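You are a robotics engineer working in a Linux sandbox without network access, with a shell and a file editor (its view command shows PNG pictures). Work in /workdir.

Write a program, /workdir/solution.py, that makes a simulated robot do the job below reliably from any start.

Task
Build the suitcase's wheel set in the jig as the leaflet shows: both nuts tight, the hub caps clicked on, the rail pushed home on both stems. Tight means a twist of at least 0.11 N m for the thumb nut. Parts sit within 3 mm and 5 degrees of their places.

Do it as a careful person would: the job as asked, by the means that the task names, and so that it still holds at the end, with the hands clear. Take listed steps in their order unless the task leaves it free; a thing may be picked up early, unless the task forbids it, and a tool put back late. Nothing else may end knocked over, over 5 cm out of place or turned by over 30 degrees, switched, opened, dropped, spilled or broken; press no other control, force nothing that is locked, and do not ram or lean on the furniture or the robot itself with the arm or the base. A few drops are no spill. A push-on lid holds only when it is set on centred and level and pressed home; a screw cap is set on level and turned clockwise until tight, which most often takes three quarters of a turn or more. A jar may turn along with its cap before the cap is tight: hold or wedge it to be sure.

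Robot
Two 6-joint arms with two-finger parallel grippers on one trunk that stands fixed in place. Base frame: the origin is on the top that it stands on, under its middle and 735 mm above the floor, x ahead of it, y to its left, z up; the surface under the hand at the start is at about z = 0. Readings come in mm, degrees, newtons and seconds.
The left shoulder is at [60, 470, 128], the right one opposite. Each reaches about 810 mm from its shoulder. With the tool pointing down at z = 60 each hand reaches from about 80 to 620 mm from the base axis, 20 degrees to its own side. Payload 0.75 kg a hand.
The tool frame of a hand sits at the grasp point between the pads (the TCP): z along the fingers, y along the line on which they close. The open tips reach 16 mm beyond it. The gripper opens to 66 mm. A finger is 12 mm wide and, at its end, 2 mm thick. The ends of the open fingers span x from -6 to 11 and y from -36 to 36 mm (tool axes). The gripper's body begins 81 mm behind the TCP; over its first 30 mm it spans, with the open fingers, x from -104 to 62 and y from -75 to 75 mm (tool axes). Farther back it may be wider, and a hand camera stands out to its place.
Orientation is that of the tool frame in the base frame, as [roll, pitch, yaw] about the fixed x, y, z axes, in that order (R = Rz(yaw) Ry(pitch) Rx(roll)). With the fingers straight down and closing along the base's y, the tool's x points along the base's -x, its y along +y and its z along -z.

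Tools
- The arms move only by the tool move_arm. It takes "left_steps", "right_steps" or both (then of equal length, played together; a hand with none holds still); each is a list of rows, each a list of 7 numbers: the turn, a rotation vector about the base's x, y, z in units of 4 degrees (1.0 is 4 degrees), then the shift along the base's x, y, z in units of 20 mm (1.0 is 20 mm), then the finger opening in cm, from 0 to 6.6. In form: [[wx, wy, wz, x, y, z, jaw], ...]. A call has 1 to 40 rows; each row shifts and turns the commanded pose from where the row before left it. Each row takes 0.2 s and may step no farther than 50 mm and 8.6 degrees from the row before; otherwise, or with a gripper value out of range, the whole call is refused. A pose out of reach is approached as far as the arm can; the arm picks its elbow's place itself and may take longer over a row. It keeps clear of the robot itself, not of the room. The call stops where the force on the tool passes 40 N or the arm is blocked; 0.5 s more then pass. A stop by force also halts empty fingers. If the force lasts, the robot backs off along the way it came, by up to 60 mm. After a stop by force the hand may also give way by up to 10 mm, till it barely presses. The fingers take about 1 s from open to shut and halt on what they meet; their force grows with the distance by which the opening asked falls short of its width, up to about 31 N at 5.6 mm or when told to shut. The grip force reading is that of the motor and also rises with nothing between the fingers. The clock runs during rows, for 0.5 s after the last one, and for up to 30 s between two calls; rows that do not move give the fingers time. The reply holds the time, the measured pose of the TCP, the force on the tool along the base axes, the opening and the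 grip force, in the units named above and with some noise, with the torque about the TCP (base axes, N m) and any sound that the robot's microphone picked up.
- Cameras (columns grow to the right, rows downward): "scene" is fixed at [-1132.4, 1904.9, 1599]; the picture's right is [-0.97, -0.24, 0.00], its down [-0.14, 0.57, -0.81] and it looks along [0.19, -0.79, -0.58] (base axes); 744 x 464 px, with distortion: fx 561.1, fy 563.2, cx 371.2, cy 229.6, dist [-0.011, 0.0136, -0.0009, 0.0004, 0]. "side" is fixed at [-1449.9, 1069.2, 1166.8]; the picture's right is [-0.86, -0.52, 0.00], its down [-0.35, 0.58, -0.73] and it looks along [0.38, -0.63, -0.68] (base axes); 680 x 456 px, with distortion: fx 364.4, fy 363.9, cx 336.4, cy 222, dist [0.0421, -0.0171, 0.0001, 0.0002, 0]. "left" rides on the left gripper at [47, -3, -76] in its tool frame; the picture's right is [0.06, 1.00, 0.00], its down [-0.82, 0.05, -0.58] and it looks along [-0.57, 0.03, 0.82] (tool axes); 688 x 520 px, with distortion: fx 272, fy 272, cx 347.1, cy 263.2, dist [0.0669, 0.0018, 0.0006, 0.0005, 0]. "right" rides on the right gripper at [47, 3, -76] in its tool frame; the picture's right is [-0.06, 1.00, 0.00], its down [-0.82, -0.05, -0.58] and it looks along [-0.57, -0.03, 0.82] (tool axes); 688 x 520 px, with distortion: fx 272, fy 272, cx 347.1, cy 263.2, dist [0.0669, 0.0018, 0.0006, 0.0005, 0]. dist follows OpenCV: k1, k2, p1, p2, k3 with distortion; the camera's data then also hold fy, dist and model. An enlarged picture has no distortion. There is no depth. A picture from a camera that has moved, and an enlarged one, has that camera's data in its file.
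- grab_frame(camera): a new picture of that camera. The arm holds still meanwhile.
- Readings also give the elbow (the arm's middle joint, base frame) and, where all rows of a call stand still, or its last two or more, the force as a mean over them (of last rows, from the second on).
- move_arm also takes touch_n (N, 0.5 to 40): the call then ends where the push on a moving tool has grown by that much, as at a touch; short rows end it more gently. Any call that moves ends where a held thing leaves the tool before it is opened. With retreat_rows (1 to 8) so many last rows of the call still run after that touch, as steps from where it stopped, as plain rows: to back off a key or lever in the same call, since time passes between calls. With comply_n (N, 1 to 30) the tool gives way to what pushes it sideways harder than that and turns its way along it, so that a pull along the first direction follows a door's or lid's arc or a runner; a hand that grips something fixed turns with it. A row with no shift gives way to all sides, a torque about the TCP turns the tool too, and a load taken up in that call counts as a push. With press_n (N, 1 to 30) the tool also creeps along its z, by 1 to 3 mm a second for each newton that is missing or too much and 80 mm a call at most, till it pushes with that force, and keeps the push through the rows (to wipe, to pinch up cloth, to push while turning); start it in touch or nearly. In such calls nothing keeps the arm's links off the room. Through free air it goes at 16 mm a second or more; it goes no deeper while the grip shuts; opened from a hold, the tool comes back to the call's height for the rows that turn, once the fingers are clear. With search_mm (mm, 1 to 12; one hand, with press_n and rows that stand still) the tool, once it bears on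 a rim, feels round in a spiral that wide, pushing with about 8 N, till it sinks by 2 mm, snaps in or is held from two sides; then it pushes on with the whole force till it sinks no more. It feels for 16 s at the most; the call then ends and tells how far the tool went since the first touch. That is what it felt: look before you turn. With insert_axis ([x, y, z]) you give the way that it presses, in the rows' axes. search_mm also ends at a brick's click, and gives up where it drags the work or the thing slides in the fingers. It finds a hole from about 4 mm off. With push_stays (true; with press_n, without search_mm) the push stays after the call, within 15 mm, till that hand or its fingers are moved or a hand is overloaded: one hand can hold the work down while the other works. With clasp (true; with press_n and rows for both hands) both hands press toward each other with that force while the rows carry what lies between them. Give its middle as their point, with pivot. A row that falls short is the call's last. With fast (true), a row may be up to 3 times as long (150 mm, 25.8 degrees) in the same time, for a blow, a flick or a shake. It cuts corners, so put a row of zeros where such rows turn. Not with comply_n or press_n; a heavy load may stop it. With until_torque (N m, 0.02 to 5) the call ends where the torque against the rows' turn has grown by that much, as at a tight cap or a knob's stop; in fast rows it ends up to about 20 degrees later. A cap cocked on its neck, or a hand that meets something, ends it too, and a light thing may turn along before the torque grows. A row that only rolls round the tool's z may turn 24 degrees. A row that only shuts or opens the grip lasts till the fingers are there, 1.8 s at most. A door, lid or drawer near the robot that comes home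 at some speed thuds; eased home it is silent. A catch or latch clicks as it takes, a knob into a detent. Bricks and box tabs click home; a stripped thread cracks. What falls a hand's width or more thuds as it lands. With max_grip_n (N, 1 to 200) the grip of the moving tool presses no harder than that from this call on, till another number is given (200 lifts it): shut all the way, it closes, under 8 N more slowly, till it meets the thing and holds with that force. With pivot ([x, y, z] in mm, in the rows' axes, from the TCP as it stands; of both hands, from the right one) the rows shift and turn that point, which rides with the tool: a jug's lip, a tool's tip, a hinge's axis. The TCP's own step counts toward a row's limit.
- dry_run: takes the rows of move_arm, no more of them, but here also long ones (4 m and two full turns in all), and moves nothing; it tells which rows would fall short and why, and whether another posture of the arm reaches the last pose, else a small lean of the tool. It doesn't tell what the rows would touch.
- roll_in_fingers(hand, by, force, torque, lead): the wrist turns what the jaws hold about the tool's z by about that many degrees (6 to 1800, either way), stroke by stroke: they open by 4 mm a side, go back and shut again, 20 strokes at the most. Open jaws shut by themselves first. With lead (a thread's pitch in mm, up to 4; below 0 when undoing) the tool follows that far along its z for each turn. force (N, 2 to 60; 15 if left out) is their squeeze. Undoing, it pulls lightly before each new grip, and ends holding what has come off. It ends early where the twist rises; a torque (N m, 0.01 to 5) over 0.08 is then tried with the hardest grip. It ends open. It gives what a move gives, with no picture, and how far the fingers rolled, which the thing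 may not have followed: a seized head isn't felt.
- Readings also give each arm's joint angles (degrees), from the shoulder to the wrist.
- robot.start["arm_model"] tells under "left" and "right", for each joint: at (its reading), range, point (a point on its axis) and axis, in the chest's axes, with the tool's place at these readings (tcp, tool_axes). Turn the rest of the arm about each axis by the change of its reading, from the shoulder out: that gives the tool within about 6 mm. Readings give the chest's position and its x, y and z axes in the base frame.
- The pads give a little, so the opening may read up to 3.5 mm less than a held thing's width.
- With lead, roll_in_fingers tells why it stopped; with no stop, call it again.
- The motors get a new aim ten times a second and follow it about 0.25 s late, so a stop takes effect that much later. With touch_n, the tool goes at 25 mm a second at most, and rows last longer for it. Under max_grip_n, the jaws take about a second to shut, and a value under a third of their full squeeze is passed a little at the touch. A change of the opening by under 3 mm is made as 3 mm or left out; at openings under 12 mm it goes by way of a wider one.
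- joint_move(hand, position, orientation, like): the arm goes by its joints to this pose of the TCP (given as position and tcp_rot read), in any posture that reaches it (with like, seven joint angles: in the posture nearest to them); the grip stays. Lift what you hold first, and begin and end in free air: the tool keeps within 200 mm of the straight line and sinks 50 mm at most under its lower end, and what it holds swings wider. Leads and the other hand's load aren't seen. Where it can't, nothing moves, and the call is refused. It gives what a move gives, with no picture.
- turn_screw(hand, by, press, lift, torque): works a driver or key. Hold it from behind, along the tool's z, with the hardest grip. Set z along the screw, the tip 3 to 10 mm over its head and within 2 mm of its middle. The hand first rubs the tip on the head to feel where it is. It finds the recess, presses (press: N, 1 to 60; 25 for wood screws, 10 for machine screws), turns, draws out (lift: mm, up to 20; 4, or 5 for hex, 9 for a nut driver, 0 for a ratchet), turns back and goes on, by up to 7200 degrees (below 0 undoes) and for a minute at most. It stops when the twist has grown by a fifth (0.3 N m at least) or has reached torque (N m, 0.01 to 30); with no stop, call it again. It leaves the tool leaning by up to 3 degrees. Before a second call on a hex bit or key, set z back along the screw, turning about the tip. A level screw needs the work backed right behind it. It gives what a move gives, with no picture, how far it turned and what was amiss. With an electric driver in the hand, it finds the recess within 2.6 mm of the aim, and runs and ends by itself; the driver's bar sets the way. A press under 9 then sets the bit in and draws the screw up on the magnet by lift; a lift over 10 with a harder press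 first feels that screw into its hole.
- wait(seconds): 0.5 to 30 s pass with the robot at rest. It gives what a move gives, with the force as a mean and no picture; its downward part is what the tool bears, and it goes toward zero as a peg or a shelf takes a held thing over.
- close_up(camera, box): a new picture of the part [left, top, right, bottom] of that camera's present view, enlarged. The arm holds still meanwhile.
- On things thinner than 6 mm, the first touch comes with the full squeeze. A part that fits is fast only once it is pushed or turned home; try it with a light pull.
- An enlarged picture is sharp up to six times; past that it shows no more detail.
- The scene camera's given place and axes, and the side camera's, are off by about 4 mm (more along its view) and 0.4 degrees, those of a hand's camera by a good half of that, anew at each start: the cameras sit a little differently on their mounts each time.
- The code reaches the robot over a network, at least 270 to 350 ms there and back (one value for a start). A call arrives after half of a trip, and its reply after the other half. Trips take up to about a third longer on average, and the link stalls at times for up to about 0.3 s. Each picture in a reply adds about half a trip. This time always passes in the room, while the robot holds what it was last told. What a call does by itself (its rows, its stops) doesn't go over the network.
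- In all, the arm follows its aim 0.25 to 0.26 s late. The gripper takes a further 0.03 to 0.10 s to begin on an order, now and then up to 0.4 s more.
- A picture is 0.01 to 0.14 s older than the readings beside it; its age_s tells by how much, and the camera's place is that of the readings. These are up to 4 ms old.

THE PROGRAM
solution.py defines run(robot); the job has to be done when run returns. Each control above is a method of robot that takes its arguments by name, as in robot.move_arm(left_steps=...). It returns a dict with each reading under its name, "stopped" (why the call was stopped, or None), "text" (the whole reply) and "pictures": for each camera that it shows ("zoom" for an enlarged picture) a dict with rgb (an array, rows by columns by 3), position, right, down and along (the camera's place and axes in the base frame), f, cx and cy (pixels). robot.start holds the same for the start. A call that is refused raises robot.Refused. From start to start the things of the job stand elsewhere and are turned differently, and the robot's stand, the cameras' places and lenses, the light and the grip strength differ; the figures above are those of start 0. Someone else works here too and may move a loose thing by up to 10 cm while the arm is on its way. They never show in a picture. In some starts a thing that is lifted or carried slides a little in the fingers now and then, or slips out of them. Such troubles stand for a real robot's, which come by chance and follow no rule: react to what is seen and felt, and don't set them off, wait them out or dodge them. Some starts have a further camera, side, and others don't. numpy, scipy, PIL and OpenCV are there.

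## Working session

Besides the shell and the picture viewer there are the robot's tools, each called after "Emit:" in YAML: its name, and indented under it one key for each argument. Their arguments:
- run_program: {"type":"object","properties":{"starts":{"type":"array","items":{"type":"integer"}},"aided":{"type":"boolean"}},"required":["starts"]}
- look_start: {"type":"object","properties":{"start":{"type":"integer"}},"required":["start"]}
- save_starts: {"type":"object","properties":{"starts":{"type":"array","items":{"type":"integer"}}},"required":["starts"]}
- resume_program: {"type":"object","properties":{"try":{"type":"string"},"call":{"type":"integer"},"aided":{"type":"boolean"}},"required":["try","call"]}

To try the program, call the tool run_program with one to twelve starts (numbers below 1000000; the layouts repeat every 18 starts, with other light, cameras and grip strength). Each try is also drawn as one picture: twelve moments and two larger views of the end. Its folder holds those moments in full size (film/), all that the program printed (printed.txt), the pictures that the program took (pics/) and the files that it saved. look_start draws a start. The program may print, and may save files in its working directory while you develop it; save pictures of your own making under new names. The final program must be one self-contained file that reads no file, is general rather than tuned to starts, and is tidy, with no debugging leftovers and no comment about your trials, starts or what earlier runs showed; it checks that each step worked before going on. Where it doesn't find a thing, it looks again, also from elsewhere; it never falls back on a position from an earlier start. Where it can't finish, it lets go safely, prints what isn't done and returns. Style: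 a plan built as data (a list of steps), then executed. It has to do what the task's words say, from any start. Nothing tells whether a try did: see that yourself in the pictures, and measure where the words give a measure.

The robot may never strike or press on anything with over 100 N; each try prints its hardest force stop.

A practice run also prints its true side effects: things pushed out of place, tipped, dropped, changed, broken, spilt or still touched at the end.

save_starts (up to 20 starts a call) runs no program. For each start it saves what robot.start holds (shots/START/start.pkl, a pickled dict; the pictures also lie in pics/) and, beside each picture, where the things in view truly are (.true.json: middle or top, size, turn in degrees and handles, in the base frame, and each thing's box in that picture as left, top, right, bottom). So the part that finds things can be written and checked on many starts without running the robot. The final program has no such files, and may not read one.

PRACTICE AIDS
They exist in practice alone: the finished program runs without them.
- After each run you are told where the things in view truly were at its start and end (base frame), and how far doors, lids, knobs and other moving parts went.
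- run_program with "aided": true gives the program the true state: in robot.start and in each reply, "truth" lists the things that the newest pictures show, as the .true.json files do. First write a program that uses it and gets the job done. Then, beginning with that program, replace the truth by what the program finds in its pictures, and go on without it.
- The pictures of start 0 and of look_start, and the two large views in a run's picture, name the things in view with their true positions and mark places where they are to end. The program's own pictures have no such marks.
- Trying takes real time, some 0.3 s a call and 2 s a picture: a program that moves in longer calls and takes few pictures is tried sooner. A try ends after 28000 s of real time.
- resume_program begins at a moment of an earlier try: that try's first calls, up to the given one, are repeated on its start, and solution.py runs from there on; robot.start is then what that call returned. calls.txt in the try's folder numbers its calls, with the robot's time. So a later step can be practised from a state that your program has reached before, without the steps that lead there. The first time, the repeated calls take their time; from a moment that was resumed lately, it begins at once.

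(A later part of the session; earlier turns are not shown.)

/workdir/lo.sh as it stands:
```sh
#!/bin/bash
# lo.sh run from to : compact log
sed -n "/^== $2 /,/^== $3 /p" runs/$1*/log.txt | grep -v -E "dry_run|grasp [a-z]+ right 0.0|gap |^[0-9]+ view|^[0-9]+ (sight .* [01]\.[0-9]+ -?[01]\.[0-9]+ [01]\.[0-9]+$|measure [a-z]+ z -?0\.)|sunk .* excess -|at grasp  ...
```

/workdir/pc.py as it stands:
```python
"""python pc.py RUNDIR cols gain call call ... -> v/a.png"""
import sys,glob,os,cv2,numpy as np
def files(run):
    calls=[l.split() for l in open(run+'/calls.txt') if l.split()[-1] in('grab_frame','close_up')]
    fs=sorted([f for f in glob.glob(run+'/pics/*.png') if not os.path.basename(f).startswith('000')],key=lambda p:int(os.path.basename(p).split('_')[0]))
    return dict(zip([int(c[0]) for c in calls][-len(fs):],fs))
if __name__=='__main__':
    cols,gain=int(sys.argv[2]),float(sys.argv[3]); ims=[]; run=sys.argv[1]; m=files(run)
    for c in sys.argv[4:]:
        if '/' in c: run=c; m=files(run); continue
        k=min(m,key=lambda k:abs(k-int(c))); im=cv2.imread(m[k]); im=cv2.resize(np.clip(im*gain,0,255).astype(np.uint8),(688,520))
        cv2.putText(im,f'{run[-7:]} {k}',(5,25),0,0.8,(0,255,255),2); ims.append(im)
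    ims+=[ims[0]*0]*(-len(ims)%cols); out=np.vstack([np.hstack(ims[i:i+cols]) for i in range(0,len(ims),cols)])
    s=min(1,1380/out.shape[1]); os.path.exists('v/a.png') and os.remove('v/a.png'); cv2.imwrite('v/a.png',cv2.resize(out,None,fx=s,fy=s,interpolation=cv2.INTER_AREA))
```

Emit:
run_program:
  starts: [56,57,58,59,60,61,62,63,65,66,67,68]
  aided: true

```text
start 56: the program ran to its end; ended at 631 s after 338 calls; force stops 0; side effects: wheel wheel00 is still touched; picture: runs/045_start56/film.png
truly, at the start (base frame, mm): wheel axle middle [394.0, -454.0, 31.0], turned -56.0 degrees; wheel bearing middle [490.0, -211.0, 7.0], turned -54.0 degrees; suitcase wheel middle [138.0, -64.0, 6.0], turned 48.0 degrees; wheel bearing middle [268.0, -16.0, 7.0], turned 168.0 degrees; suitcase wheel middle [274.0, 43.0, 6.0], turned -167.0 degrees; castor leg middle [421.0, 46.0, 7.0], turned -14.0 degrees; wheel washer middle [480.0, -405.0, 20.0], turned -80.0 degrees; wheel axle middle [345.0, -462.0, 31.0], turned 5.0 degrees; wheel bearing middle [267.0, -360.0, 7.0], turned -165.0 degrees; suitcase wheel middle [455.0, 157.0, 6.0], turned 66.0 degrees; wheel bearing middle [453.0, -109.0, 7.0], turned 166.0 degrees; suitcase wheel middle [299.0, 138.0, 6.0], turned -70.0 degrees; castor leg middle [144.0, 156.0, 7.0], turned 99.0 degrees; wheel washer middle [491.0, -466.0, 20.0], turned -80.0 degrees; castor rail middle [212.0, -192.0, 22.0], turned -89.0 degrees; thumb nut middle [129.0, -266.0, 5.0], turned -98.0 degrees
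truly, at the end (base frame, mm): wheel axle middle [375.0, -94.0, 43.0], turned -28.0 degrees; wheel bearing middle [490.0, -211.0, 7.0], turned -54.0 degrees; suitcase wheel middle [187.0, 6.0, 6.0], turned 43.0 degrees; wheel bearing middle [268.0, -16.0, 7.0], turned 168.0 degrees; suitcase wheel middle [274.0, 43.0, 6.0], turned -167.0 degrees; castor leg middle [421.0, 46.0, 7.0], turned -14.0 degrees; wheel washer middle [480.0, -405.0, 20.0], turned -80.0 degrees; wheel axle middle [375.0, -244.0, 43.0], turned 31.0 degrees; wheel bearing middle [187.0, 6.0, 13.0], turned -121.0 degrees; suitcase wheel middle [455.0, 157.0, 6.0], turned 66.0 degrees; wheel bearing middle [453.0, -109.0, 7.0], turned 166.0 degrees; suitcase wheel middle [299.0, 138.0, 6.0], turned -70.0 degrees; castor leg middle [144.0, 156.0, 7.0], turned 99.0 degrees; wheel washer middle [491.0, -466.0, 20.0], turned -80.0 degrees; castor rail middle [212.0, -192.0, 22.0], turned -89.0 degrees; thumb nut middle [129.0, -266.0, 5.0], turned -98.0 degrees
FAILED 3 lower bearing 1 Impasse(Setback('the fingers did not get down round the bearing'))

start 57: the program ran to its end; ended at 803 s after 502 calls; force stops 0; side effects: none; picture: runs/045_start57/film.png
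truly, at the start (base frame, mm): wheel axle middle [485.0, -297.0, 31.0], turned 120.0 degrees; wheel bearing middle [57.0, -63.0, 7.0], turned 64.0 degrees; suitcase wheel middle [358.0, 9.0, 6.0], turned -4.0 degrees; wheel bearing middle [498.0, -209.0, 7.0], turned -138.0 degrees; suitcase wheel middle [536.0, 167.0, 6.0], turned 93.0 degrees; castor leg middle [375.0, 81.0, 7.0], turned -80.0 degrees; wheel washer middle [405.0, -389.0, 20.0], turned -90.0 degrees; wheel axle middle [304.0, -465.0, 31.0], turned 78.0 degrees; wheel bearing middle [187.0, -170.0, 7.0], turned -170.0 degrees; suitcase wheel middle [268.0, 106.0, 6.0], turned 145.0 degrees; wheel bearing middle [395.0, -319.0, 7.0], turned -46.0 degrees; suitcase wheel middle [122.0, 72.0, 6.0], turned -100.0 degrees; castor leg middle [488.0, 86.0, 7.0], turned 65.0 degrees; wheel washer middle [405.0, -451.0, 20.0], turned -90.0 degrees; castor rail middle [130.0, -114.0, 22.0], turned 90.0 degrees; thumb nut middle [523.0, -494.0, 5.0], turned 64.0 degrees
truly, at the end (base frame, mm): wheel axle middle [375.0, -94.0, 43.0], turned 90.0 degrees; wheel bearing middle [57.0, -63.0, 7.0], turned 64.0 degrees; suitcase wheel middle [375.0, -94.0, 26.0], turned -63.0 degrees; wheel bearing middle [498.0, -209.0, 7.0], turned -138.0 degrees; suitcase wheel middle [536.0, 167.0, 6.0], turned 93.0 degrees; castor leg middle [342.0, -251.0, 40.0], turned -90.0 degrees; wheel washer middle [405.0, -389.0, 20.0], turned -90.0 degrees; wheel axle middle [375.0, -244.0, 43.0], turned 90.0 degrees; suitcase wheel middle [243.0, 34.0, 6.0], turned 145.0 degrees; wheel bearing middle [375.0, -94.0, 27.0], turned -134.0 degrees; suitcase wheel middle [375.0, -244.0, 26.0], turned 175.0 degrees; castor leg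 middle [343.0, -100.0, 40.0], turned -90.0 degrees; wheel washer middle [405.0, -451.0, 20.0], turned -90.0 degrees; castor rail middle [130.0, -114.0, 22.0], turned 90.0 degrees; thumb nut middle [523.0, -494.0, 5.0], turned 64.0 degrees; hub cap middle [228.0, -410.0, 6.0], turned 86.0 degrees
FAILED 9 upper bearing 1 Impasse(Setback('the right arm stopped short: out of reach'))

start 58: the program ran to its end; ended at 3300 s after 1369 calls; force stops 0; side effects: none; picture: runs/045_start58/film.png
truly, at the start (base frame, mm): wheel axle middle [268.0, -382.0, 31.0], turned -85.0 degrees; wheel bearing middle [379.0, 113.0, 7.0], turned 12.0 degrees; suitcase wheel middle [451.0, -120.0, 6.0], turned -79.0 degrees; wheel bearing middle [514.0, 128.0, 7.0], turned 179.0 degrees; suitcase wheel middle [268.0, 152.0, 6.0], turned -154.0 degrees; castor leg middle [402.0, 12.0, 7.0], turned 40.0 degrees; wheel washer middle [370.0, -427.0, 20.0], turned -91.0 degrees; wheel axle middle [431.0, -408.0, 31.0], turned -146.0 degrees; wheel bearing middle [119.0, -163.0, 7.0], turned -85.0 degrees; suitcase wheel middle [162.0, -29.0, 6.0], turned -7.0 degrees; wheel bearing middle [457.0, -264.0, 7.0], turned -43.0 degrees; suitcase wheel middle [246.0, -3.0, 6.0], turned -94.0 degrees; castor leg middle [400.0, 163.0, 7.0], turned 93.0 degrees; wheel washer middle [368.0, -489.0, 20.0], turned -91.0 degrees; castor rail middle [218.0, -203.0, 22.0], turned -91.0 degrees; thumb nut middle [172.0, -125.0, 5.0], turned -159.0 degrees
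truly, at the end (base frame, mm): wheel axle middle [375.0, -244.0, 43.0], turned -95.0 degrees; wheel bearing middle [375.0, -244.0, 53.0], turned -77.0 degrees; suitcase wheel middle [375.0, -244.0, 52.0], turned -102.0 degrees; wheel bearing middle [375.0, -94.0, 52.0], turned 79.0 degrees; suitcase wheel middle [375.0, -94.0, 52.0], turned 134.0 degrees; castor leg middle [343.0, -251.0, 40.0], turned -90.0 degrees; wheel washer middle [375.0, -95.0, 61.0], turned 111.0 degrees; wheel axle middle [375.0, -94.0, 43.0], turned -150.0 degrees; wheel bearing middle [375.0, -244.0, 27.0], turned -171.0 degrees; suitcase wheel middle [376.0, -244.0, 26.0], turned -90.0 degrees; wheel bearing middle [375.0, -95.0, 27.0], turned -74.0 degrees; suitcase wheel middle [375.0, -95.0, 26.0], turned -163.0 degrees; castor leg middle [342.0, -100.0, 40.0], turned -92.0 degrees; wheel washer middle [375.0, -244.0, 61.0], turned 170.0 degrees; castor rail middle [218.0, -203.0, 22.0], turned -91.0 degrees; thumb nut middle [375.0, -94.0, 67.0], turned -87.0 degrees
FAILED 16 thumb nut 2 Impasse(Setback('the nut does not get tight'))

start 59: the program ran to its end; ended at 2014 s after 1050 calls; force stops 0; side effects: none; picture: runs/045_start59/film.png
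truly, at the start (base frame, mm): wheel axle middle [271.0, -344.0, 31.0], turned -99.0 degrees; wheel bearing middle [363.0, 150.0, 7.0], turned 98.0 degrees; suitcase wheel middle [173.0, 75.0, 6.0], turned -44.0 degrees; wheel bearing middle [483.0, -184.0, 7.0], turned 155.0 degrees; suitcase wheel middle [106.0, -77.0, 6.0], turned -39.0 degrees; castor leg middle [472.0, -9.0, 7.0], turned 69.0 degrees; wheel washer middle [356.0, -433.0, 20.0], turned -82.0 degrees; wheel axle middle [463.0, -236.0, 31.0], turned -62.0 degrees; wheel bearing middle [331.0, -351.0, 7.0], turned 135.0 degrees; suitcase wheel middle [489.0, -109.0, 6.0], turned -89.0 degrees; wheel bearing middle [219.0, -306.0, 7.0], turned -42.0 degrees; suitcase wheel middle [270.0, 136.0, 6.0], turned 139.0 degrees; castor leg middle [350.0, 8.0, 7.0], turned 118.0 degrees; wheel washer middle [365.0, -494.0, 20.0], turned -82.0 degrees; castor rail middle [201.0, -174.0, 22.0], turned -77.0 degrees; thumb nut middle [464.0, -347.0, 5.0], turned -102.0 degrees
truly, at the end (base frame, mm): wheel axle middle [375.0, -244.0, 43.0], turned -91.0 degrees; wheel bearing middle [375.0, -94.0, 53.0], turned -9.0 degrees; suitcase wheel middle [375.0, -94.0, 26.0], turned -129.0 degrees; suitcase wheel middle [376.0, -244.0, 26.0], turned -129.0 degrees; castor leg middle [343.0, -100.0, 40.0], turned -91.0 degrees; wheel axle middle [375.0, -94.0, 43.0], turned -93.0 degrees; wheel bearing middle [375.0, -94.0, 27.0], turned 104.0 degrees; suitcase wheel middle [376.0, -244.0, 52.0], turned -131.0 degrees; suitcase wheel middle [375.0, -94.0, 52.0], turned 56.0 degrees; castor leg middle [343.0, -250.0, 40.0], turned -91.0 degrees; wheel washer middle [375.0, -94.0, 61.0], turned -173.0 degrees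; castor rail middle [313.0, -180.0, 40.0], turned -90.0 degrees; thumb nut middle [375.0, -94.0, 68.0], turned 29.0 degrees; hub cap middle [375.0, -94.0, 71.0], turned 164.0 degrees; hub cap middle [375.0, -244.0, 71.0], turned 6.0 degrees; washer rest middle [361.0, -464.0, 13.0], turned -82.0 degrees
DONE

start 60: the program ran to its end; ended at 2107 s after 1168 calls; force stops 0; side effects: none; picture: runs/045_start60/film.png
truly, at the start (base frame, mm): wheel axle middle [63.0, -264.0, 31.0], turned -180.0 degrees; wheel bearing middle [448.0, -79.0, 7.0], turned 153.0 degrees; suitcase wheel middle [291.0, 7.0, 6.0], turned -15.0 degrees; wheel bearing middle [221.0, -271.0, 7.0], turned -72.0 degrees; suitcase wheel middle [207.0, 20.0, 6.0], turned -116.0 degrees; castor leg middle [398.0, 65.0, 7.0], turned -89.0 degrees; wheel washer middle [483.0, -366.0, 20.0], turned -108.0 degrees; wheel axle middle [212.0, -445.0, 31.0], turned -12.0 degrees; wheel bearing middle [287.0, 76.0, 7.0], turned -85.0 degrees; suitcase wheel middle [536.0, 55.0, 6.0], turned 179.0 degrees; wheel bearing middle [492.0, -169.0, 7.0], turned 152.0 degrees; suitcase wheel middle [224.0, 158.0, 6.0], turned 161.0 degrees; castor leg middle [414.0, 142.0, 7.0], turned -65.0 degrees; wheel washer middle [464.0, -425.0, 20.0], turned -108.0 degrees; castor rail middle [121.0, -139.0, 22.0], turned -97.0 degrees; thumb nut middle [337.0, -469.0, 5.0], turned -87.0 degrees
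truly, at the end (base frame, mm): wheel axle middle [375.0, -94.0, 43.0], turned 148.0 degrees; wheel bearing middle [375.0, -244.0, 53.0], turned 126.0 degrees; suitcase wheel middle [375.0, -94.0, 26.0], turned -131.0 degrees; wheel bearing middle [375.0, -244.0, 27.0], turned -129.0 degrees; suitcase wheel middle [376.0, -244.0, 26.0], turned 165.0 degrees; castor leg middle [343.0, -250.0, 40.0], turned -91.0 degrees; wheel washer middle [375.0, -94.0, 61.0], turned -159.0 degrees; wheel axle middle [375.0, -244.0, 43.0], turned -33.0 degrees; wheel bearing middle [376.0, -94.0, 53.0], turned -174.0 degrees; suitcase wheel middle [376.0, -94.0, 52.0], turned 79.0 degrees; wheel bearing middle [375.0, -94.0, 27.0], turned 62.0 degrees; suitcase wheel middle [376.0, -244.0, 52.0], turned 75.0 degrees; castor leg middle [343.0, -100.0, 40.0], turned -91.0 degrees; wheel washer middle [375.0, -244.0, 61.0], turned 154.0 degrees; castor rail middle [312.0, -180.0, 40.0], turned -90.0 degrees; thumb nut middle [375.0, -244.0, 68.0], turned 45.0 degrees
DONE

start 61: the program ran to its end; ended at 2093 s after 1142 calls; force stops 0; side effects: none; picture: runs/045_start61/film.png
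truly, at the start (base frame, mm): wheel axle middle [242.0, -445.0, 31.0], turned -58.0 degrees; suitcase wheel middle [247.0, 14.0, 6.0], turned -91.0 degrees; wheel bearing middle [254.0, 78.0, 7.0], turned 48.0 degrees; suitcase wheel middle [177.0, 103.0, 6.0], turned -46.0 degrees; castor leg middle [365.0, 4.0, 7.0], turned -100.0 degrees; wheel washer middle [492.0, -309.0, 20.0], turned -90.0 degrees; wheel axle middle [193.0, -497.0, 31.0], turned 108.0 degrees; wheel bearing middle [465.0, -244.0, 7.0], turned 149.0 degrees; suitcase wheel middle [114.0, -40.0, 6.0], turned 76.0 degrees; wheel bearing middle [329.0, -334.0, 7.0], turned 25.0 degrees; suitcase wheel middle [272.0, 154.0, 6.0], turned -59.0 degrees; castor leg middle [432.0, 134.0, 7.0], turned -14.0 degrees; wheel washer middle [492.0, -371.0, 20.0], turned -90.0 degrees; castor rail middle [212.0, -135.0, 22.0], turned -96.0 degrees; thumb nut middle [275.0, -358.0, 5.0], turned -115.0 degrees; hub cap middle [101.0, -172.0, 6.0], turned -77.0 degrees
truly, at the end (base frame, mm): wheel axle middle [375.0, -94.0, 43.0], turned -33.0 degrees; wheel bearing middle [375.0, -94.0, 53.0], turned 172.0 degrees; suitcase wheel middle [375.0, -93.0, 26.0], turned -167.0 degrees; suitcase wheel middle [375.0, -244.0, 52.0], turned -125.0 degrees; castor leg middle [343.0, -250.0, 40.0], turned -91.0 degrees; wheel washer middle [376.0, -94.0, 61.0], turned 177.0 degrees; wheel axle middle [375.0, -244.0, 43.0], turned 87.0 degrees; suitcase wheel middle [376.0, -244.0, 26.0], turned -16.0 degrees; wheel bearing middle [375.0, -244.0, 27.0], turned -12.0 degrees; suitcase wheel middle [376.0, -94.0, 52.0], turned -145.0 degrees; castor leg middle [343.0, -100.0, 40.0], turned -91.0 degrees; wheel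 washer middle [376.0, -244.0, 61.0], turned -170.0 degrees; castor rail middle [313.0, -180.0, 40.0], turned -90.0 degrees; thumb nut middle [375.0, -94.0, 68.0], turned 9.0 degrees; hub cap middle [375.0, -244.0, 71.0], turned -159.0 degrees; hub cap middle [375.0, -94.0, 71.0], turned 145.0 degrees
DONE

start 62: the program ran to its end; ended at 1969 s after 1037 calls; force stops 0; side effects: none; picture: runs/045_start62/film.png
truly, at the start (base frame, mm): wheel axle middle [313.0, -315.0, 31.0], turned 115.0 degrees; wheel bearing middle [511.0, 119.0, 7.0], turned 144.0 degrees; suitcase wheel middle [342.0, 6.0, 6.0], turned 21.0 degrees; wheel bearing middle [465.0, -124.0, 7.0], turned 56.0 degrees; suitcase wheel middle [220.0, -8.0, 6.0], turned -138.0 degrees; castor leg middle [455.0, 50.0, 7.0], turned -64.0 degrees; wheel washer middle [369.0, -416.0, 20.0], turned -70.0 degrees; wheel axle middle [458.0, -250.0, 31.0], turned 174.0 degrees; wheel bearing middle [459.0, -180.0, 7.0], turned 81.0 degrees; suitcase wheel middle [196.0, -99.0, 6.0], turned 112.0 degrees; wheel bearing middle [240.0, -214.0, 7.0], turned 174.0 degrees; suitcase wheel middle [263.0, 96.0, 6.0], turned 132.0 degrees; castor leg middle [473.0, 182.0, 7.0], turned -97.0 degrees; wheel washer middle [390.0, -474.0, 20.0], turned -70.0 degrees; castor rail middle [155.0, -259.0, 22.0], turned 99.0 degrees; thumb nut middle [102.0, -34.0, 5.0], turned 94.0 degrees
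truly, at the end (base frame, mm): wheel bearing middle [375.0, -94.0, 53.0], turned 29.0 degrees; suitcase wheel middle [376.0, -243.0, 52.0], turned -40.0 degrees; suitcase wheel middle [376.0, -94.0, 26.0], turned 148.0 degrees; castor leg middle [343.0, -250.0, 40.0], turned -91.0 degrees; wheel washer middle [376.0, -244.0, 61.0], turned -179.0 degrees; wheel axle middle [375.0, -94.0, 43.0], turned 148.0 degrees; suitcase wheel middle [376.0, -244.0, 26.0], turned 36.0 degrees; suitcase wheel middle [376.0, -94.0, 52.0], turned 58.0 degrees; castor leg middle [343.0, -100.0, 40.0], turned -91.0 degrees; wheel washer middle [375.0, -94.0, 61.0], turned -137.0 degrees; castor rail middle [313.0, -180.0, 40.0], turned 90.0 degrees; thumb nut middle [375.0, -94.0, 68.0], turned 166.0 degrees; hub cap middle [375.0, -244.0, 71.0], turned 164.0 degrees; hub cap middle [375.0, -94.0, 71.0], turned 142.0 degrees; washer rest middle [379.0, -445.0, 13.0], turned -71.0 degrees; fan stand middle [330.0, 495.0, 91.0], turned -90.0 degrees
DONE

start 63: the program ran to its end; ended at 1964 s after 1023 calls; force stops 0; side effects: none; picture: runs/045_start63/film.png
truly, at the start (base frame, mm): wheel axle middle [483.0, -127.0, 31.0], turned 74.0 degrees; wheel bearing middle [511.0, -281.0, 7.0], turned -80.0 degrees; suitcase wheel middle [350.0, 0.0, 6.0], turned -104.0 degrees; wheel bearing middle [431.0, 22.0, 7.0], turned 177.0 degrees; suitcase wheel middle [249.0, 104.0, 6.0], turned 85.0 degrees; castor leg middle [417.0, 94.0, 7.0], turned 68.0 degrees; wheel washer middle [310.0, -458.0, 20.0], turned -104.0 degrees; wheel axle middle [436.0, -462.0, 31.0], turned 93.0 degrees; wheel bearing middle [279.0, -60.0, 7.0], turned -110.0 degrees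; suitcase wheel middle [53.0, -188.0, 6.0], turned -160.0 degrees; wheel bearing middle [466.0, -62.0, 7.0], turned 19.0 degrees; suitcase wheel middle [185.0, -39.0, 6.0], turned 76.0 degrees; castor leg middle [547.0, 88.0, 7.0], turned -60.0 degrees; wheel washer middle [295.0, -518.0, 20.0], turned -104.0 degrees; castor rail middle [145.0, -314.0, 22.0], turned 147.0 degrees; thumb nut middle [377.0, -521.0, 5.0], turned 78.0 degrees
truly, at the end (base frame, mm): wheel axle middle [375.0, -144.0, 43.0], turned 87.0 degrees; suitcase wheel middle [375.0, -294.0, 52.0], turned -173.0 degrees; suitcase wheel middle [375.0, -144.0, 52.0], turned 13.0 degrees; castor leg middle [343.0, -300.0, 40.0], turned -91.0 degrees; wheel washer middle [376.0, -144.0, 61.0], turned -26.0 degrees; wheel axle middle [375.0, -294.0, 43.0], turned 87.0 degrees; wheel bearing middle [375.0, -294.0, 27.0], turned -174.0 degrees; suitcase wheel middle [376.0, -294.0, 26.0], turned 107.0 degrees; suitcase wheel middle [376.0, -144.0, 26.0], turned -4.0 degrees; castor leg middle [343.0, -150.0, 40.0], turned -91.0 degrees; castor rail middle [313.0, -230.0, 40.0], turned 90.0 degrees; hub cap middle [375.0, -294.0, 71.0], turned 101.0 degrees; thumb nut middle [375.0, -144.0, 68.0], turned 162.0 degrees; hub cap middle [375.0, -144.0, 71.0], turned -93.0 degrees; washer rest middle [302.0, -488.0, 13.0], turned -104.0 degrees; fan stand middle [330.0, 445.0, 91.0], turned -90.0 degrees
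DONE

start 65: the program ran to its end; ended at 2001 s after 1043 calls; force stops 0; side effects: none; picture: runs/045_start65/film.png
truly, at the start (base frame, mm): wheel axle middle [506.0, -192.0, 31.0], turned -71.0 degrees; wheel bearing middle [240.0, 160.0, 7.0], turned 147.0 degrees; suitcase wheel middle [176.0, -95.0, 6.0], turned -82.0 degrees; wheel bearing middle [225.0, 31.0, 7.0], turned 10.0 degrees; suitcase wheel middle [110.0, 14.0, 6.0], turned 117.0 degrees; castor leg middle [434.0, -8.0, 7.0], turned -81.0 degrees; wheel washer middle [379.0, -436.0, 20.0], turned -94.0 degrees; wheel axle middle [488.0, -432.0, 31.0], turned 156.0 degrees; wheel bearing middle [468.0, -281.0, 7.0], turned 64.0 degrees; suitcase wheel middle [493.0, 76.0, 6.0], turned 177.0 degrees; wheel bearing middle [291.0, -497.0, 7.0], turned -138.0 degrees; suitcase wheel middle [474.0, 173.0, 6.0], turned -129.0 degrees; castor leg middle [347.0, 75.0, 7.0], turned -50.0 degrees; wheel washer middle [375.0, -498.0, 20.0], turned -94.0 degrees; castor rail middle [79.0, -209.0, 22.0], turned -115.0 degrees; hub cap middle [583.0, -479.0, 6.0], turned -24.0 degrees
truly, at the end (base frame, mm): wheel axle middle [375.0, -94.0, 43.0], turned -93.0 degrees; wheel bearing middle [376.0, -94.0, 53.0], turned 49.0 degrees; suitcase wheel middle [375.0, -244.0, 26.0], turned -158.0 degrees; wheel bearing middle [376.0, -244.0, 53.0], turned -96.0 degrees; suitcase wheel middle [376.0, -94.0, 26.0], turned 27.0 degrees; castor leg middle [343.0, -250.0, 40.0], turned -91.0 degrees; wheel washer middle [376.0, -94.0, 61.0], turned -14.0 degrees; wheel axle middle [375.0, -244.0, 43.0], turned 147.0 degrees; wheel bearing middle [375.0, -94.0, 27.0], turned 23.0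 degrees; suitcase wheel middle [376.0, -244.0, 53.0], turned 35.0 degrees; wheel bearing middle [375.0, -244.0, 27.0], turned 127.0 degrees; suitcase wheel middle [376.0, -94.0, 52.0], turned 131.0 degrees; castor leg middle [343.0, -100.0, 40.0], turned -91.0 degrees; wheel washer middle [376.0, -244.0, 62.0], turned 48.0 degrees; castor rail middle [312.0, -180.0, 40.0], turned -90.0 degrees; hub cap middle [375.0, -94.0, 71.0], turned -22.0 degrees
DONE

start 66: the program ran to its end; ended at 1969 s after 1068 calls; force stops 0; side effects: none; picture: runs/045_start66/film.png
truly, at the start (base frame, mm): wheel axle middle [476.0, -231.0, 31.0], turned -69.0 degrees; wheel bearing middle [225.0, -73.0, 7.0], turned -149.0 degrees; suitcase wheel middle [222.0, 69.0, 6.0], turned -177.0 degrees; wheel bearing middle [469.0, -298.0, 7.0], turned -109.0 degrees; suitcase wheel middle [294.0, 152.0, 6.0], turned 99.0 degrees; castor leg middle [439.0, -6.0, 7.0], turned -89.0 degrees; wheel washer middle [316.0, -410.0, 20.0], turned -84.0 degrees; wheel axle middle [419.0, -342.0, 31.0], turned -11.0 degrees; wheel bearing middle [364.0, 47.0, 7.0], turned -12.0 degrees; suitcase wheel middle [588.0, 124.0, 6.0], turned 87.0 degrees; wheel bearing middle [331.0, -337.0, 7.0], turned -24.0 degrees; suitcase wheel middle [100.0, 8.0, 6.0], turned -99.0 degrees; castor leg middle [433.0, 147.0, 7.0], turned -73.0 degrees; wheel washer middle [323.0, -472.0, 20.0], turned -84.0 degrees; castor rail middle [201.0, -210.0, 22.0], turned 79.0 degrees; thumb nut middle [98.0, -68.0, 5.0], turned -19.0 degrees
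truly, at the end (base frame, mm): wheel axle middle [375.0, -94.0, 43.0], turned -91.0 degrees; wheel bearing middle [375.0, -94.0, 27.0], turned 163.0 degrees; suitcase wheel middle [376.0, -94.0, 26.0], turned 102.0 degrees; suitcase wheel middle [376.0, -244.0, 52.0], turned 13.0 degrees; castor leg middle [343.0, -250.0, 40.0], turned -91.0 degrees; wheel washer middle [376.0, -94.0, 61.0], turned -178.0 degrees; wheel axle middle [375.0, -244.0, 43.0], turned -32.0 degrees; wheel bearing middle [376.0, -94.0, 53.0], turned -107.0 degrees; suitcase wheel middle [376.0, -94.0, 52.0], turned -13.0 degrees; wheel bearing middle [375.0, -244.0, 27.0], turned -44.0 degrees; suitcase wheel middle [375.0, -244.0, 26.0], turned -150.0 degrees; castor leg middle [343.0, -100.0, 40.0], turned -91.0 degrees; wheel washer middle [376.0, -244.0, 61.0], turned -167.0 degrees; castor rail middle [313.0, -180.0, 40.0], turned 90.0 degrees; thumb nut middle [375.0, -94.0, 68.0], turned 36.0 degrees; hub cap middle [375.0, -94.0, 71.0], turned -35.0 degrees
DONE

start 67: the program ran to its end; ended at 1947 s after 1020 calls; force stops 0; side effects: none; picture: runs/045_start67/film.png
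truly, at the start (base frame, mm): wheel axle middle [321.0, -410.0, 31.0], turned -94.0 degrees; wheel bearing middle [487.0, -179.0, 7.0], turned -33.0 degrees; suitcase wheel middle [225.0, 101.0, 6.0], turned 15.0 degrees; wheel bearing middle [128.0, -38.0, 7.0], turned 142.0 degrees; suitcase wheel middle [205.0, -9.0, 6.0], turned 106.0 degrees; castor leg middle [386.0, 6.0, 7.0], turned -90.0 degrees; wheel washer middle [382.0, -386.0, 20.0], turned -91.0 degrees; wheel axle middle [112.0, -176.0, 31.0], turned -12.0 degrees; wheel bearing middle [501.0, -378.0, 7.0], turned 32.0 degrees; suitcase wheel middle [480.0, 80.0, 6.0], turned 47.0 degrees; wheel bearing middle [291.0, -17.0, 7.0], turned 56.0 degrees; suitcase wheel middle [476.0, -97.0, 6.0], turned 152.0 degrees; castor leg middle [584.0, 103.0, 7.0], turned 38.0 degrees; wheel washer middle [381.0, -448.0, 20.0], turned -91.0 degrees; castor rail middle [222.0, -167.0, 22.0], turned -86.0 degrees; hub cap middle [453.0, -519.0, 6.0], turned -155.0 degrees
truly, at the end (base frame, mm): wheel axle middle [375.0, -244.0, 43.0], turned -92.0 degrees; wheel bearing middle [375.0, -94.0, 53.0], turned -72.0 degrees; suitcase wheel middle [375.0, -244.0, 52.0], turned -59.0 degrees; suitcase wheel middle [375.0, -244.0, 26.0], turned 1.0 degrees; castor leg middle [343.0, -250.0, 40.0], turned -91.0 degrees; wheel washer middle [375.0, -94.0, 61.0], turned -177.0 degrees; wheel axle middle [375.0, -94.0, 43.0], turned -93.0 degrees; suitcase wheel middle [376.0, -94.0, 52.0], turned -60.0 degrees; suitcase wheel middle [375.0, -94.0, 26.0], turned 103.0 degrees; castor leg middle [343.0, -100.0, 40.0], turned -91.0 degrees; castor rail middle [313.0, -180.0, 40.0], turned -90.0 degrees; thumb nut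 middle [375.0, -94.0, 68.0], turned 90.0 degrees; hub cap middle [375.0, -244.0, 71.0], turned 117.0 degrees; hub cap middle [375.0, -94.0, 71.0], turned -97.0 degrees; washer rest middle [381.0, -417.0, 13.0], turned -91.0 degrees; domed guard middle [290.0, 300.0, 24.0], turned -94.0 degrees
DONE

start 68: the program ran to its end; ended at 2199 s after 1177 calls; force stops 0; side effects: none; picture: runs/045_start68/film.png
truly, at the start (base frame, mm): wheel axle middle [324.0, -318.0, 31.0], turned 93.0 degrees; wheel bearing middle [475.0, -248.0, 7.0], turned 32.0 degrees; suitcase wheel middle [272.0, -2.0, 6.0], turned 4.0 degrees; wheel bearing middle [510.0, 162.0, 7.0], turned -128.0 degrees; suitcase wheel middle [191.0, 157.0, 6.0], turned 150.0 degrees; castor leg middle [458.0, 8.0, 7.0], turned -97.0 degrees; wheel washer middle [408.0, -385.0, 20.0], turned -72.0 degrees; wheel axle middle [314.0, -405.0, 31.0], turned 178.0 degrees; wheel bearing middle [493.0, 81.0, 7.0], turned 107.0 degrees; suitcase wheel middle [122.0, -94.0, 6.0], turned 101.0 degrees; wheel bearing middle [453.0, -175.0, 7.0], turned 71.0 degrees; suitcase wheel middle [403.0, 97.0, 6.0], turned -174.0 degrees; castor leg middle [330.0, 86.0, 7.0], turned 0.0 degrees; wheel washer middle [427.0, -444.0, 20.0], turned -72.0 degrees; castor rail middle [224.0, -188.0, 22.0], turned -88.0 degrees; thumb nut middle [191.0, -453.0, 5.0], turned -72.0 degrees
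truly, at the end (base frame, mm): wheel axle middle [375.0, -94.0, 43.0], turned 28.0 degrees; wheel bearing middle [375.0, -244.0, 27.0], turned 10.0 degrees; suitcase wheel middle [376.0, -94.0, 26.0], turned -63.0 degrees; wheel bearing middle [376.0, -94.0, 53.0], turned 114.0 degrees; suitcase wheel middle [376.0, -244.0, 52.0], turned 63.0 degrees; castor leg middle [343.0, -100.0, 40.0], turned -91.0 degrees; wheel washer middle [375.0, -244.0, 62.0], turned 62.0 degrees; wheel axle middle [375.0, -244.0, 43.0], turned 146.0 degrees; wheel bearing middle [375.0, -244.0, 53.0], turned -12.0 degrees; suitcase wheel middle [376.0, -244.0, 26.0], turned 15.0 degrees; wheel bearing middle [375.0, -94.0, 27.0], turned 34.0 degrees; suitcase wheel middle [376.0, -94.0, 52.0], turned 101.0 degrees; castor leg middle [343.0, -250.0, 40.0], turned -91.0 degrees; wheel washer middle [376.0, -94.0, 61.0], turned -177.0 degrees; castor rail middle [313.0, -180.0, 40.0], turned -90.0 degrees; thumb nut middle [375.0, -244.0, 68.0], turned 63.0 degrees
DONE
```

```bash
cd /workdir; ./lo.sh 045_start56 3 4 170 | head -48; echo ......; ./lo.sh 045_start57 9 10 200 | head -24
```

```text
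== 3 lower bearing 1 (call 187, t 376, cpu 45)
213 measure bearing z 32.55 ([-0.2 -2.11] 0.00 -0.36 1.00 12.81)
218 engaged [-0.2 0.5 0.97]
219 dipped [-0.2 0.4 0.87]
220 stirred [ 0.4 -1.07 -1.25]
223 borne [ 0.39 -0.97 -1.35]
227 measure bearing z 30.88 ([-0.04 0.52] 0.00 -0.22 1.00 12.82)
231 engaged [-0.23 -0.01 0.61]
232 dipped [-0.15 -0.18 -1.5 ]
233 stirred [-0.05 -0.35 -1.59]
236 borne [-0.06 -0.25 -1.69]
240 measure bearing z 31.63 ([0.3 0.58] 0.00 -0.23 1.00 13.02)
245 engaged [-0.91 0.61 -0.26]
246 dipped [-0.83 0.64 -1.67]
247 stirred [-0.87 0.7 -1.88]
250 borne [-0.84 0.76 -1.98]
254 measure bearing z 31.75 ([0.28 0.25] -0.24 1.00 12.87)
258 engaged [-0.18 0.77 0.47]
259 dipped [-0.19 -0.03 -1.75]
260 stirred [ 0.01 -0.17 -1.85]
263 borne [ 0.11 -0.17 -1.95]
265 SETBACK the bearing does not go in
267 set down [192.69 5.79 21.03 74.44 0.5 -0.14]
282 sight bearing [195.78 10.83] 4.32 0.42 1.00
288 at grasp [ 0.92 1.42 5.58 -0.52 0.81 -0.06]
288 SETBACK the fingers did not get down round the bearing
295 sight bearing [198.21 10.91] 2.43 0.42 1.00
300 at grasp [ 0.44 0.18 5.67 0.11 0.12 -0.38]
300 SETBACK the fingers did not get down round the bearing
306 sight bearing [195. 12.08] 3.42 0.40 1.00
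314 at grasp [ 0.28 1.18 5.6 0.38 0.42 -0.37]
314 SETBACK the fingers did not get down round the bearing
319 grasp bearing right 0.21 [134.36 0.]
321 sight bearing [188.24 9.65] 7.18 0.31 1.00
325 at grasp [ 0.23 1.56 5.7 0. 0.57 -0.07]
325 SETBACK the fingers did not get down round the bearing
329 grasp bearing right 0.21 [15.03 0.]
331 sight bearing [188.01 4.39] 5.27 0.42 1.00
338 at grasp [ 1.02 1.47 5.95 -0.06 0.99 -0.5 ]
338 SETBACK the fingers did not get down round the bearing
FAILED Traceback (most recent call last):
  File "solution.py", line 1675, in run
    job.attempt(action, arguments) if hasattr(job, 'attempt') else action(job, *arguments)
    ~~~~~~~~~~~^^^^^^^^^^^^^^^^^^^
  File "solution.py", line 1274, in attempt
    raise Impasse(trouble)
<run_path>.Impasse: the fingers did not get down round the bearing

......
== 9 upper bearing 1 (call 432, t 735, cpu 48)
432 grasp wheel right 0.32 [70.27 8. 70.27]
436 sight wheel [266.7 102.59] 2.15 0.19 1.00
444 at grasp [-0.46 -1.13 -3.01 0.1 -0.79 0.27]
447 set down [239.29 25.81 16.81 70.13 6.83 -2.47]
487 grasp bearing right 2.35 [-69.06 0.]
  #492 move_arm: right hand out of reach, approached as far as the arm can: row 1 (row 1: the arm would meet the robot's body; short by 4.0 mm and 0.0 degrees)
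492 SETBACK the right arm stopped short: out of reach
  #494 move_arm: right hand out of reach, approached as far as the arm can: row 1 (row 1: the arm would meet the robot's body; short by 15.0 mm and 2.0 degrees)
494 SETBACK the right arm stopped short: out of reach
  #496 move_arm: right hand out of reach, approached as far as the arm can: row 1 (row 1: the arm would meet the robot's body; short by 15.0 mm and 2.0 degrees)
496 SETBACK the right arm stopped short: out of reach
  #498 move_arm: right hand out of reach, approached as far as the arm can: row 1 (row 1: the arm would meet the robot's body; short by 17.0 mm and 2.0 degrees)
498 SETBACK the right arm stopped short: out of reach
  #500 move_arm: right hand out of reach, approached as far as the arm can: row 1 (row 1: the arm would meet the robot's body; short by 19.0 mm and 2.0 degrees)
500 SETBACK the right arm stopped short: out of reach
  #502 move_arm: right hand out of reach, approached as far as the arm can: row 1 (row 1: the arm would meet the robot's body; short by 18.0 mm and 2.0 degrees)
502 SETBACK the right arm stopped short: out of reach
FAILED Traceback (most recent call last):
  File "solution.py", line 1675, in run
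    job.attempt(action, arguments) if hasattr(job, 'attempt') else action(job, *arguments)
    ~~~~~~~~~~~^^^^^^^^^^^^^^^^^^^
  File "solution.py", line 1274, in attempt
    raise Impasse(trouble)
```

```bash
cd /workdir && ./lo.sh 045_start58 14 17 130 | grep -v "the torque grew" | head -90
```

```text
== 14 washer 2 (call 691, t 1180, cpu 51)
691 grasp washer right 1.41 [-81.65 0.]
702 measure washer z 18.00 ([0.17 0.32] 0.00 -0.01 0.73 24.18)
706 measure washer z 94.21 ([-0.08 0.18] 0.00 0.04 0.48 28.00)
708 engaged [ 0.21 -0.05 -1.19]
709 dipped [-0.66 -0.6 -7.84]
710 sunk 58.50 excess 1.72 off [-0.55 0.25 -0.03 0.03 -0.02] [ 1. 0. 10.]
717 measure bearing z 46.00 ([-1.13 -0.8] 0.00 -0.11 0.50 1.39)
== 15 thumb nut 1 (call 718, t 1224, cpu 52)
719 grasp nut right 1.41 [22.73 0.]
731 measure nut z 94.98 ([-0.03 -0.24] -0.27 0.50 7.29)
735 engaged [0.06 0.11 1.23]
736 dipped [-0.81 -0.08 -3.02]
737 sunk 70.00 excess 0.80 off [-0.2 0.07 -0.02 0.06 0.24] [ 4. 3. 12.]
747 stroke [ 1.23 0.21 0.18 -309.61 0. 0.04] 24.30 0.07
752 stroke [ -0.48 -0.28 1.05 -309.61 -0.13 0.22] 24.60 0.07
761 stroke [ -0.55 -0.43 -2.81 -309.62 0.13 0.08] 24.30 0.09
768 stroke [ -0.19 0.41 -1.47 -309.81 -0.3 0.31] 24.00 0.03
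773 stroke [ -0.08 0.21 -1.36 -309.72 -0.18 0.35] 24.60 0.04
778 stroke [ -0.36 -0.4 -0.96 -309.92 -0.13 0.44] 24.60 0.05
783 stroke [ -0.17 -0.49 -0.25 -59.01 -0.15 0.27] 24.00 0.04
786 creep [0.11 0.25 0.25]
791 measure nut z 63.50 ([-0.81 0.18] -0.20 0.69 35.79)
793 measure nut z 63.50 ([-0.87 -0.02] 0.00 -0.19 0.92 31.91)
    truth bearing[375,-244,53]z[46.0,59.0]t0 wheel[375,-244,52]z[46.0,58.0]t0 leg[343,-251,40]z[33.0,46.0]t0 bearing[375,-244,27]z
793 inspect nut [-0.79 0.01 0.29] 0.00
== 16 thumb nut 2 (call 794, t 1455, cpu 52)
  #805 move_arm: stopped in row 8 (right hand): the held thing left the tool; the commanded pose is now the measured one
805 SETBACK the right arm stopped short: stopped in row 8 (right hand): the held thing left the tool; the commanded pose is now th
  TILTED 811 nut[162,-157,5]z[0.0,9.0]t180
811 sight nut [ 165.29 -155.3] 31.51 -0.18 1.00
  TILTED 829 nut[375,-93,99]z[94.0,103.0]t180
829 measure nut z 94.29 ([0.31 0.25] -0.27 0.75 18.38)
832 engaged [ 1.21 -0.54 0.04]
833 dipped [ 0.76 -0.55 -1.17]
834 screwed [-0.71 -2.03 -7.27]
845 stroke [ -0.33 1.17 0.54 -309.45 0.01 0.04] 24.60 -0.01
850 stroke [ -1.14 0.68 1.63 -309.64 -0.09 0.07] 24.30 0.01
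855 stroke [ -1.24 0.18 2.14 -309.34 -0.01 -0.06] 24.00 0.01
862 stroke [ -0.11 0.86 -0.34 -310.05 0.13 0.13] 24.00 0.01
867 stroke [ -0.52 0.97 0.37 -309.35 0.2 -0.01] 24.60 0.01
872 stroke [ -1.02 0.57 0.97 -309.35 0.2 -0.01] 24.30 0.01
883 stroke [ -0.3 -0.63 0.84 -309.55 -0.03 0.35] 24.00 0.00
888 stroke [ -0.31 -0.63 0.75 -309.55 0.03 0.13] 24.60 0.05
893 stroke [ -0.21 -0.62 1.86 -309.45 0.1 0.01] 24.30 0.02
900 stroke [ 0.39 1.07 -0.35 -310.05 0.04 0.15] 24.00 0.00
905 stroke [ 0.08 0.37 0.14 -309.75 -0.09 0.06] 24.60 0.02
910 stroke [ -0.02 0.07 0.86 -309.94 0.07 -0.17] 24.30 0.06
915 stroke [ -0.22 0.27 1.07 -309.44 0.16 -0.2 ] 24.00 0.04
920 stroke [ -0.93 -0.73 1.36 -309.84 0.07 -0.17] 24.30 0.01
922 SETBACK the nut does not get tight
932 stroke [ -0.72 -0.25 -1.77 -310.05 -0.18 0.1 ] 24.60 0.02
942 stroke [ -0.84 -0.12 1.31 -309.64 -0.28 0.11] 24.00 0.04
955 stroke [ -0.1 -0.27 -3.71 -310.16 0.27 -0.21] 24.60 0.00
963 stroke [ 0.18 1.87 -0.23 -310.05 0.19 -0.08] 24.30 0.00
968 stroke [ 0.57 1.58 1.37 -309.84 0.15 -0.28] 24.00 0.00
982 stroke [ 0.46 0.25 -2.57 -309.83 -0.3 -0.49] 24.00 0.04
995 stroke [ 0.19 0.46 -0.34 -310.15 0.09 -0.06] 24.30 0.05
1000 stroke [ -0.12 0.27 0.36 -309.74 0.07 -0.17] 24.30 -0.01
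1005 stroke [ -0.73 -0.22 1.55 -310.04 -0.03 -0.14] 24.00 -0.04
1013 stroke [ 1.08 0.48 0.87 -309.74 0.05 -0.27] 24.00 0.03
1018 stroke [ -0.23 -0.33 0.95 -309.54 -0.03 -0.16] 24.60 0.02
1028 stroke [ 0.09 -0.24 -1.19 -310.45 -0.35 0.25] 24.30 0.02
1038 stroke [ 0.08 -0.94 -1.59 -310.55 -0.39 0.06] 24.30 0.06
1051 stroke [ 0.09 -0.63 0.64 -310.85 -0.07 0.1 ] 24.60 0.02
1053 SETBACK the nut does not get tight
1063 stroke [ -0.2 -0.46 -2.43 -309.56 0.1 0.01] 24.30 0.05
1070 stroke [ 0.69 0.07 0.64 -309.55 -0.07 0.15] 24.00 0.01
1078 stroke [ 0.64 -0.06 -2.61 -310.07 0.37 0.27] 24.60 0.02
1083 stroke [ 0.44 -0.46 -0.98 -309.77 0.56 0.22] 24.60 0.01
1088 stroke [ 0.95 -0.15 0.35 -309.97 0.85 0.16] 24.00 0.02
1099 stroke [ 0.3 0.15 -2.13 -310.15 0.09 -0.07] 24.00 0.10
1104 stroke [ 0.19 -0.15 -1.13 -309.65 0.07 -0.18] 24.60 0.02
1109 stroke [ 0.29 0.26 0.2 -310.15 0.34 -0.32] 24.30 0.00
1114 stroke [ 0.18 0.27 1.6 -309.84 0.34 -0.33] 24.00 -0.02
1121 stroke [ 0.99 2.86 -0.18 -310.15 0.58 -0.17] 24.00 0.00
1134 stroke [ 0.71 0.56 -0.96 -310.26 -0.02 0.37] 24.60 0.03
1141 stroke [ 0.48 0.46 -0.02 -309.14 0.14 -0.31] 24.00 0.09
1151 stroke [ 0.1 -0.44 -0.89 -310.75 -0.32 0.35] 24.30 0.05
1156 stroke [ 0.59 0.38 1.04 -309.95 -0.06 0.17] 24.60 -0.01
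1158 SETBACK the nut does not get tight
1169 stroke [ -0.61 -0.04 -0.95 -309.76 0.03 0.14] 24.00 0.07
1174 stroke [ -0.3 -0.65 -0.53 -309.95 0.11 0.03] 24.60 -0.04
1179 stroke [ -0.41 -1.14 0.17 -309.85 0.09 -0.07] 24.30 -0.01
1184 stroke [ -0.21 -1.44 0.98 -309.55 0.16 -0.2 ] 24.00 0.02
1191 stroke [ 0.16 1.08 0.32 -309.44 -0.21 -0.02] 24.30 0.02
1196 stroke [ 0.06 0.79 1.54 -309.54 -0.13 -0.13] 24.60 0.02
1203 stroke [ -0.01 0.26 -0.24 -309.65 0.11 0.02] 24.00 0.03
1208 stroke [ 0.1 -0.33 1.09 -309.45 0.3 -0.03] 24.30 -0.01
1213 stroke [ -0.2 -0.64 1.5 -309.75 0.4 -0.04] 24.60 0.03
```

```bash
cd /workdir && grep -E "^(7[23][0-9]|8[0-2][0-9]) measure nut" runs/045_start58/log.txt | cut -c1-90; grep -E "^(19|20|21)[0-9] (measure|at grasp|gap)" runs/045_start56/log.txt | cut -c1-100; grep -E "^right (48[7-9]|49[0-9]) " runs/045_start57/moves.txt | cut -c1-150; awk '$1+0>=486 && $1+0<=495' runs/045_start57/calls.txt | tr '\n' ';'; python pc.py runs/045_start58 2 1.2 804 825 731 829
```

```text
728 measure nut z 0.00 ([0.21 0.08 0. ] 0.00 -0.25 0.90 29.08)
731 measure nut z 94.98 ([-0.03 -0.24 0. ] -0.00 -0.27 0.50 7.29)
804 measure nut z 0.00 ([0.24 0.04 0. ] -0.00 -0.28 0.90 21.83)
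825 measure nut z 0.00 ([-0.14 0.32 0. ] -0.00 -0.27 0.90 21.48)
829 measure nut z 94.29 ([0.31 0.25 0. ] -0.00 -0.27 0.75 18.38)
203 at grasp [ 0.58 0.82 -0.34 0.14 0.39 -0.5 ]
204 gap 20.30 [ 0.39 0.71 -0.85 0.14 0.34 -0.41]
205 measure bearing z 0.00 ([0.11 0.31 0. ] 0.00 -0.05 1.00 29.35)
213 measure bearing z 32.55 ([-0.2 -2.11 0. ] 0.00 -0.36 1.00 12.81)
right 488 70.898 36.798 76.29 -0.0 56.904 -2.267 70.965 28.563 65.422 0.207 76.115 -2.35 70.909 26.019 64.478 0.009 76.237 -2.411 0.0 -1.0 -1.0 0.0 1.
right 489 70.965 28.563 65.422 0.207 76.115 -2.35 91.846 13.755 98.382 0.054 65.078 157.947 91.962 13.732 98.501 0.038 64.878 158.052 1.0 1.0 1.0 1.0 
right 491 91.805 13.698 98.483 0.065 65.016 157.878 91.828 18.607 103.134 -0.21 55.492 158.069 91.962 18.564 103.174 -0.309 55.511 158.052 1.0 1.0 1.0
right 493 91.795 18.91 103.417 -0.164 54.812 158.014 91.826 18.992 103.718 -0.555 54.411 158.27 91.795 18.91 103.417 -0.164 54.812 158.014 0.0 0.0 0.0
right 495 91.869 19.005 103.737 -0.483 54.508 158.17 91.938 19.028 103.746 -0.481 54.476 158.137 91.869 19.005 103.737 -0.483 54.508 158.17 0.0 0.0 0.
right 497 91.949 19.024 103.728 -0.368 54.536 158.082 91.945 19.048 103.694 -0.436 54.415 158.12 91.949 19.024 103.728 -0.368 54.536 158.082 0.0 0.0 0
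right 499 91.945 19.048 103.694 -0.436 54.415 158.12 91.945 19.038 103.688 -0.436 54.432 158.12 91.945 19.048 103.694 -0.436 54.415 158.12 0.0 0.0 0.0
486 780.0 s dry_run;487 780.3 s dry_run;488 782.7 s move_arm;489 788.3 s move_arm;490 788.6 s grab_frame;491 790.6 s move_arm;492 791.6 s move_arm;493 793.0 s move_arm;494 794.1 s move_arm;495 795.5 s move_arm;
```

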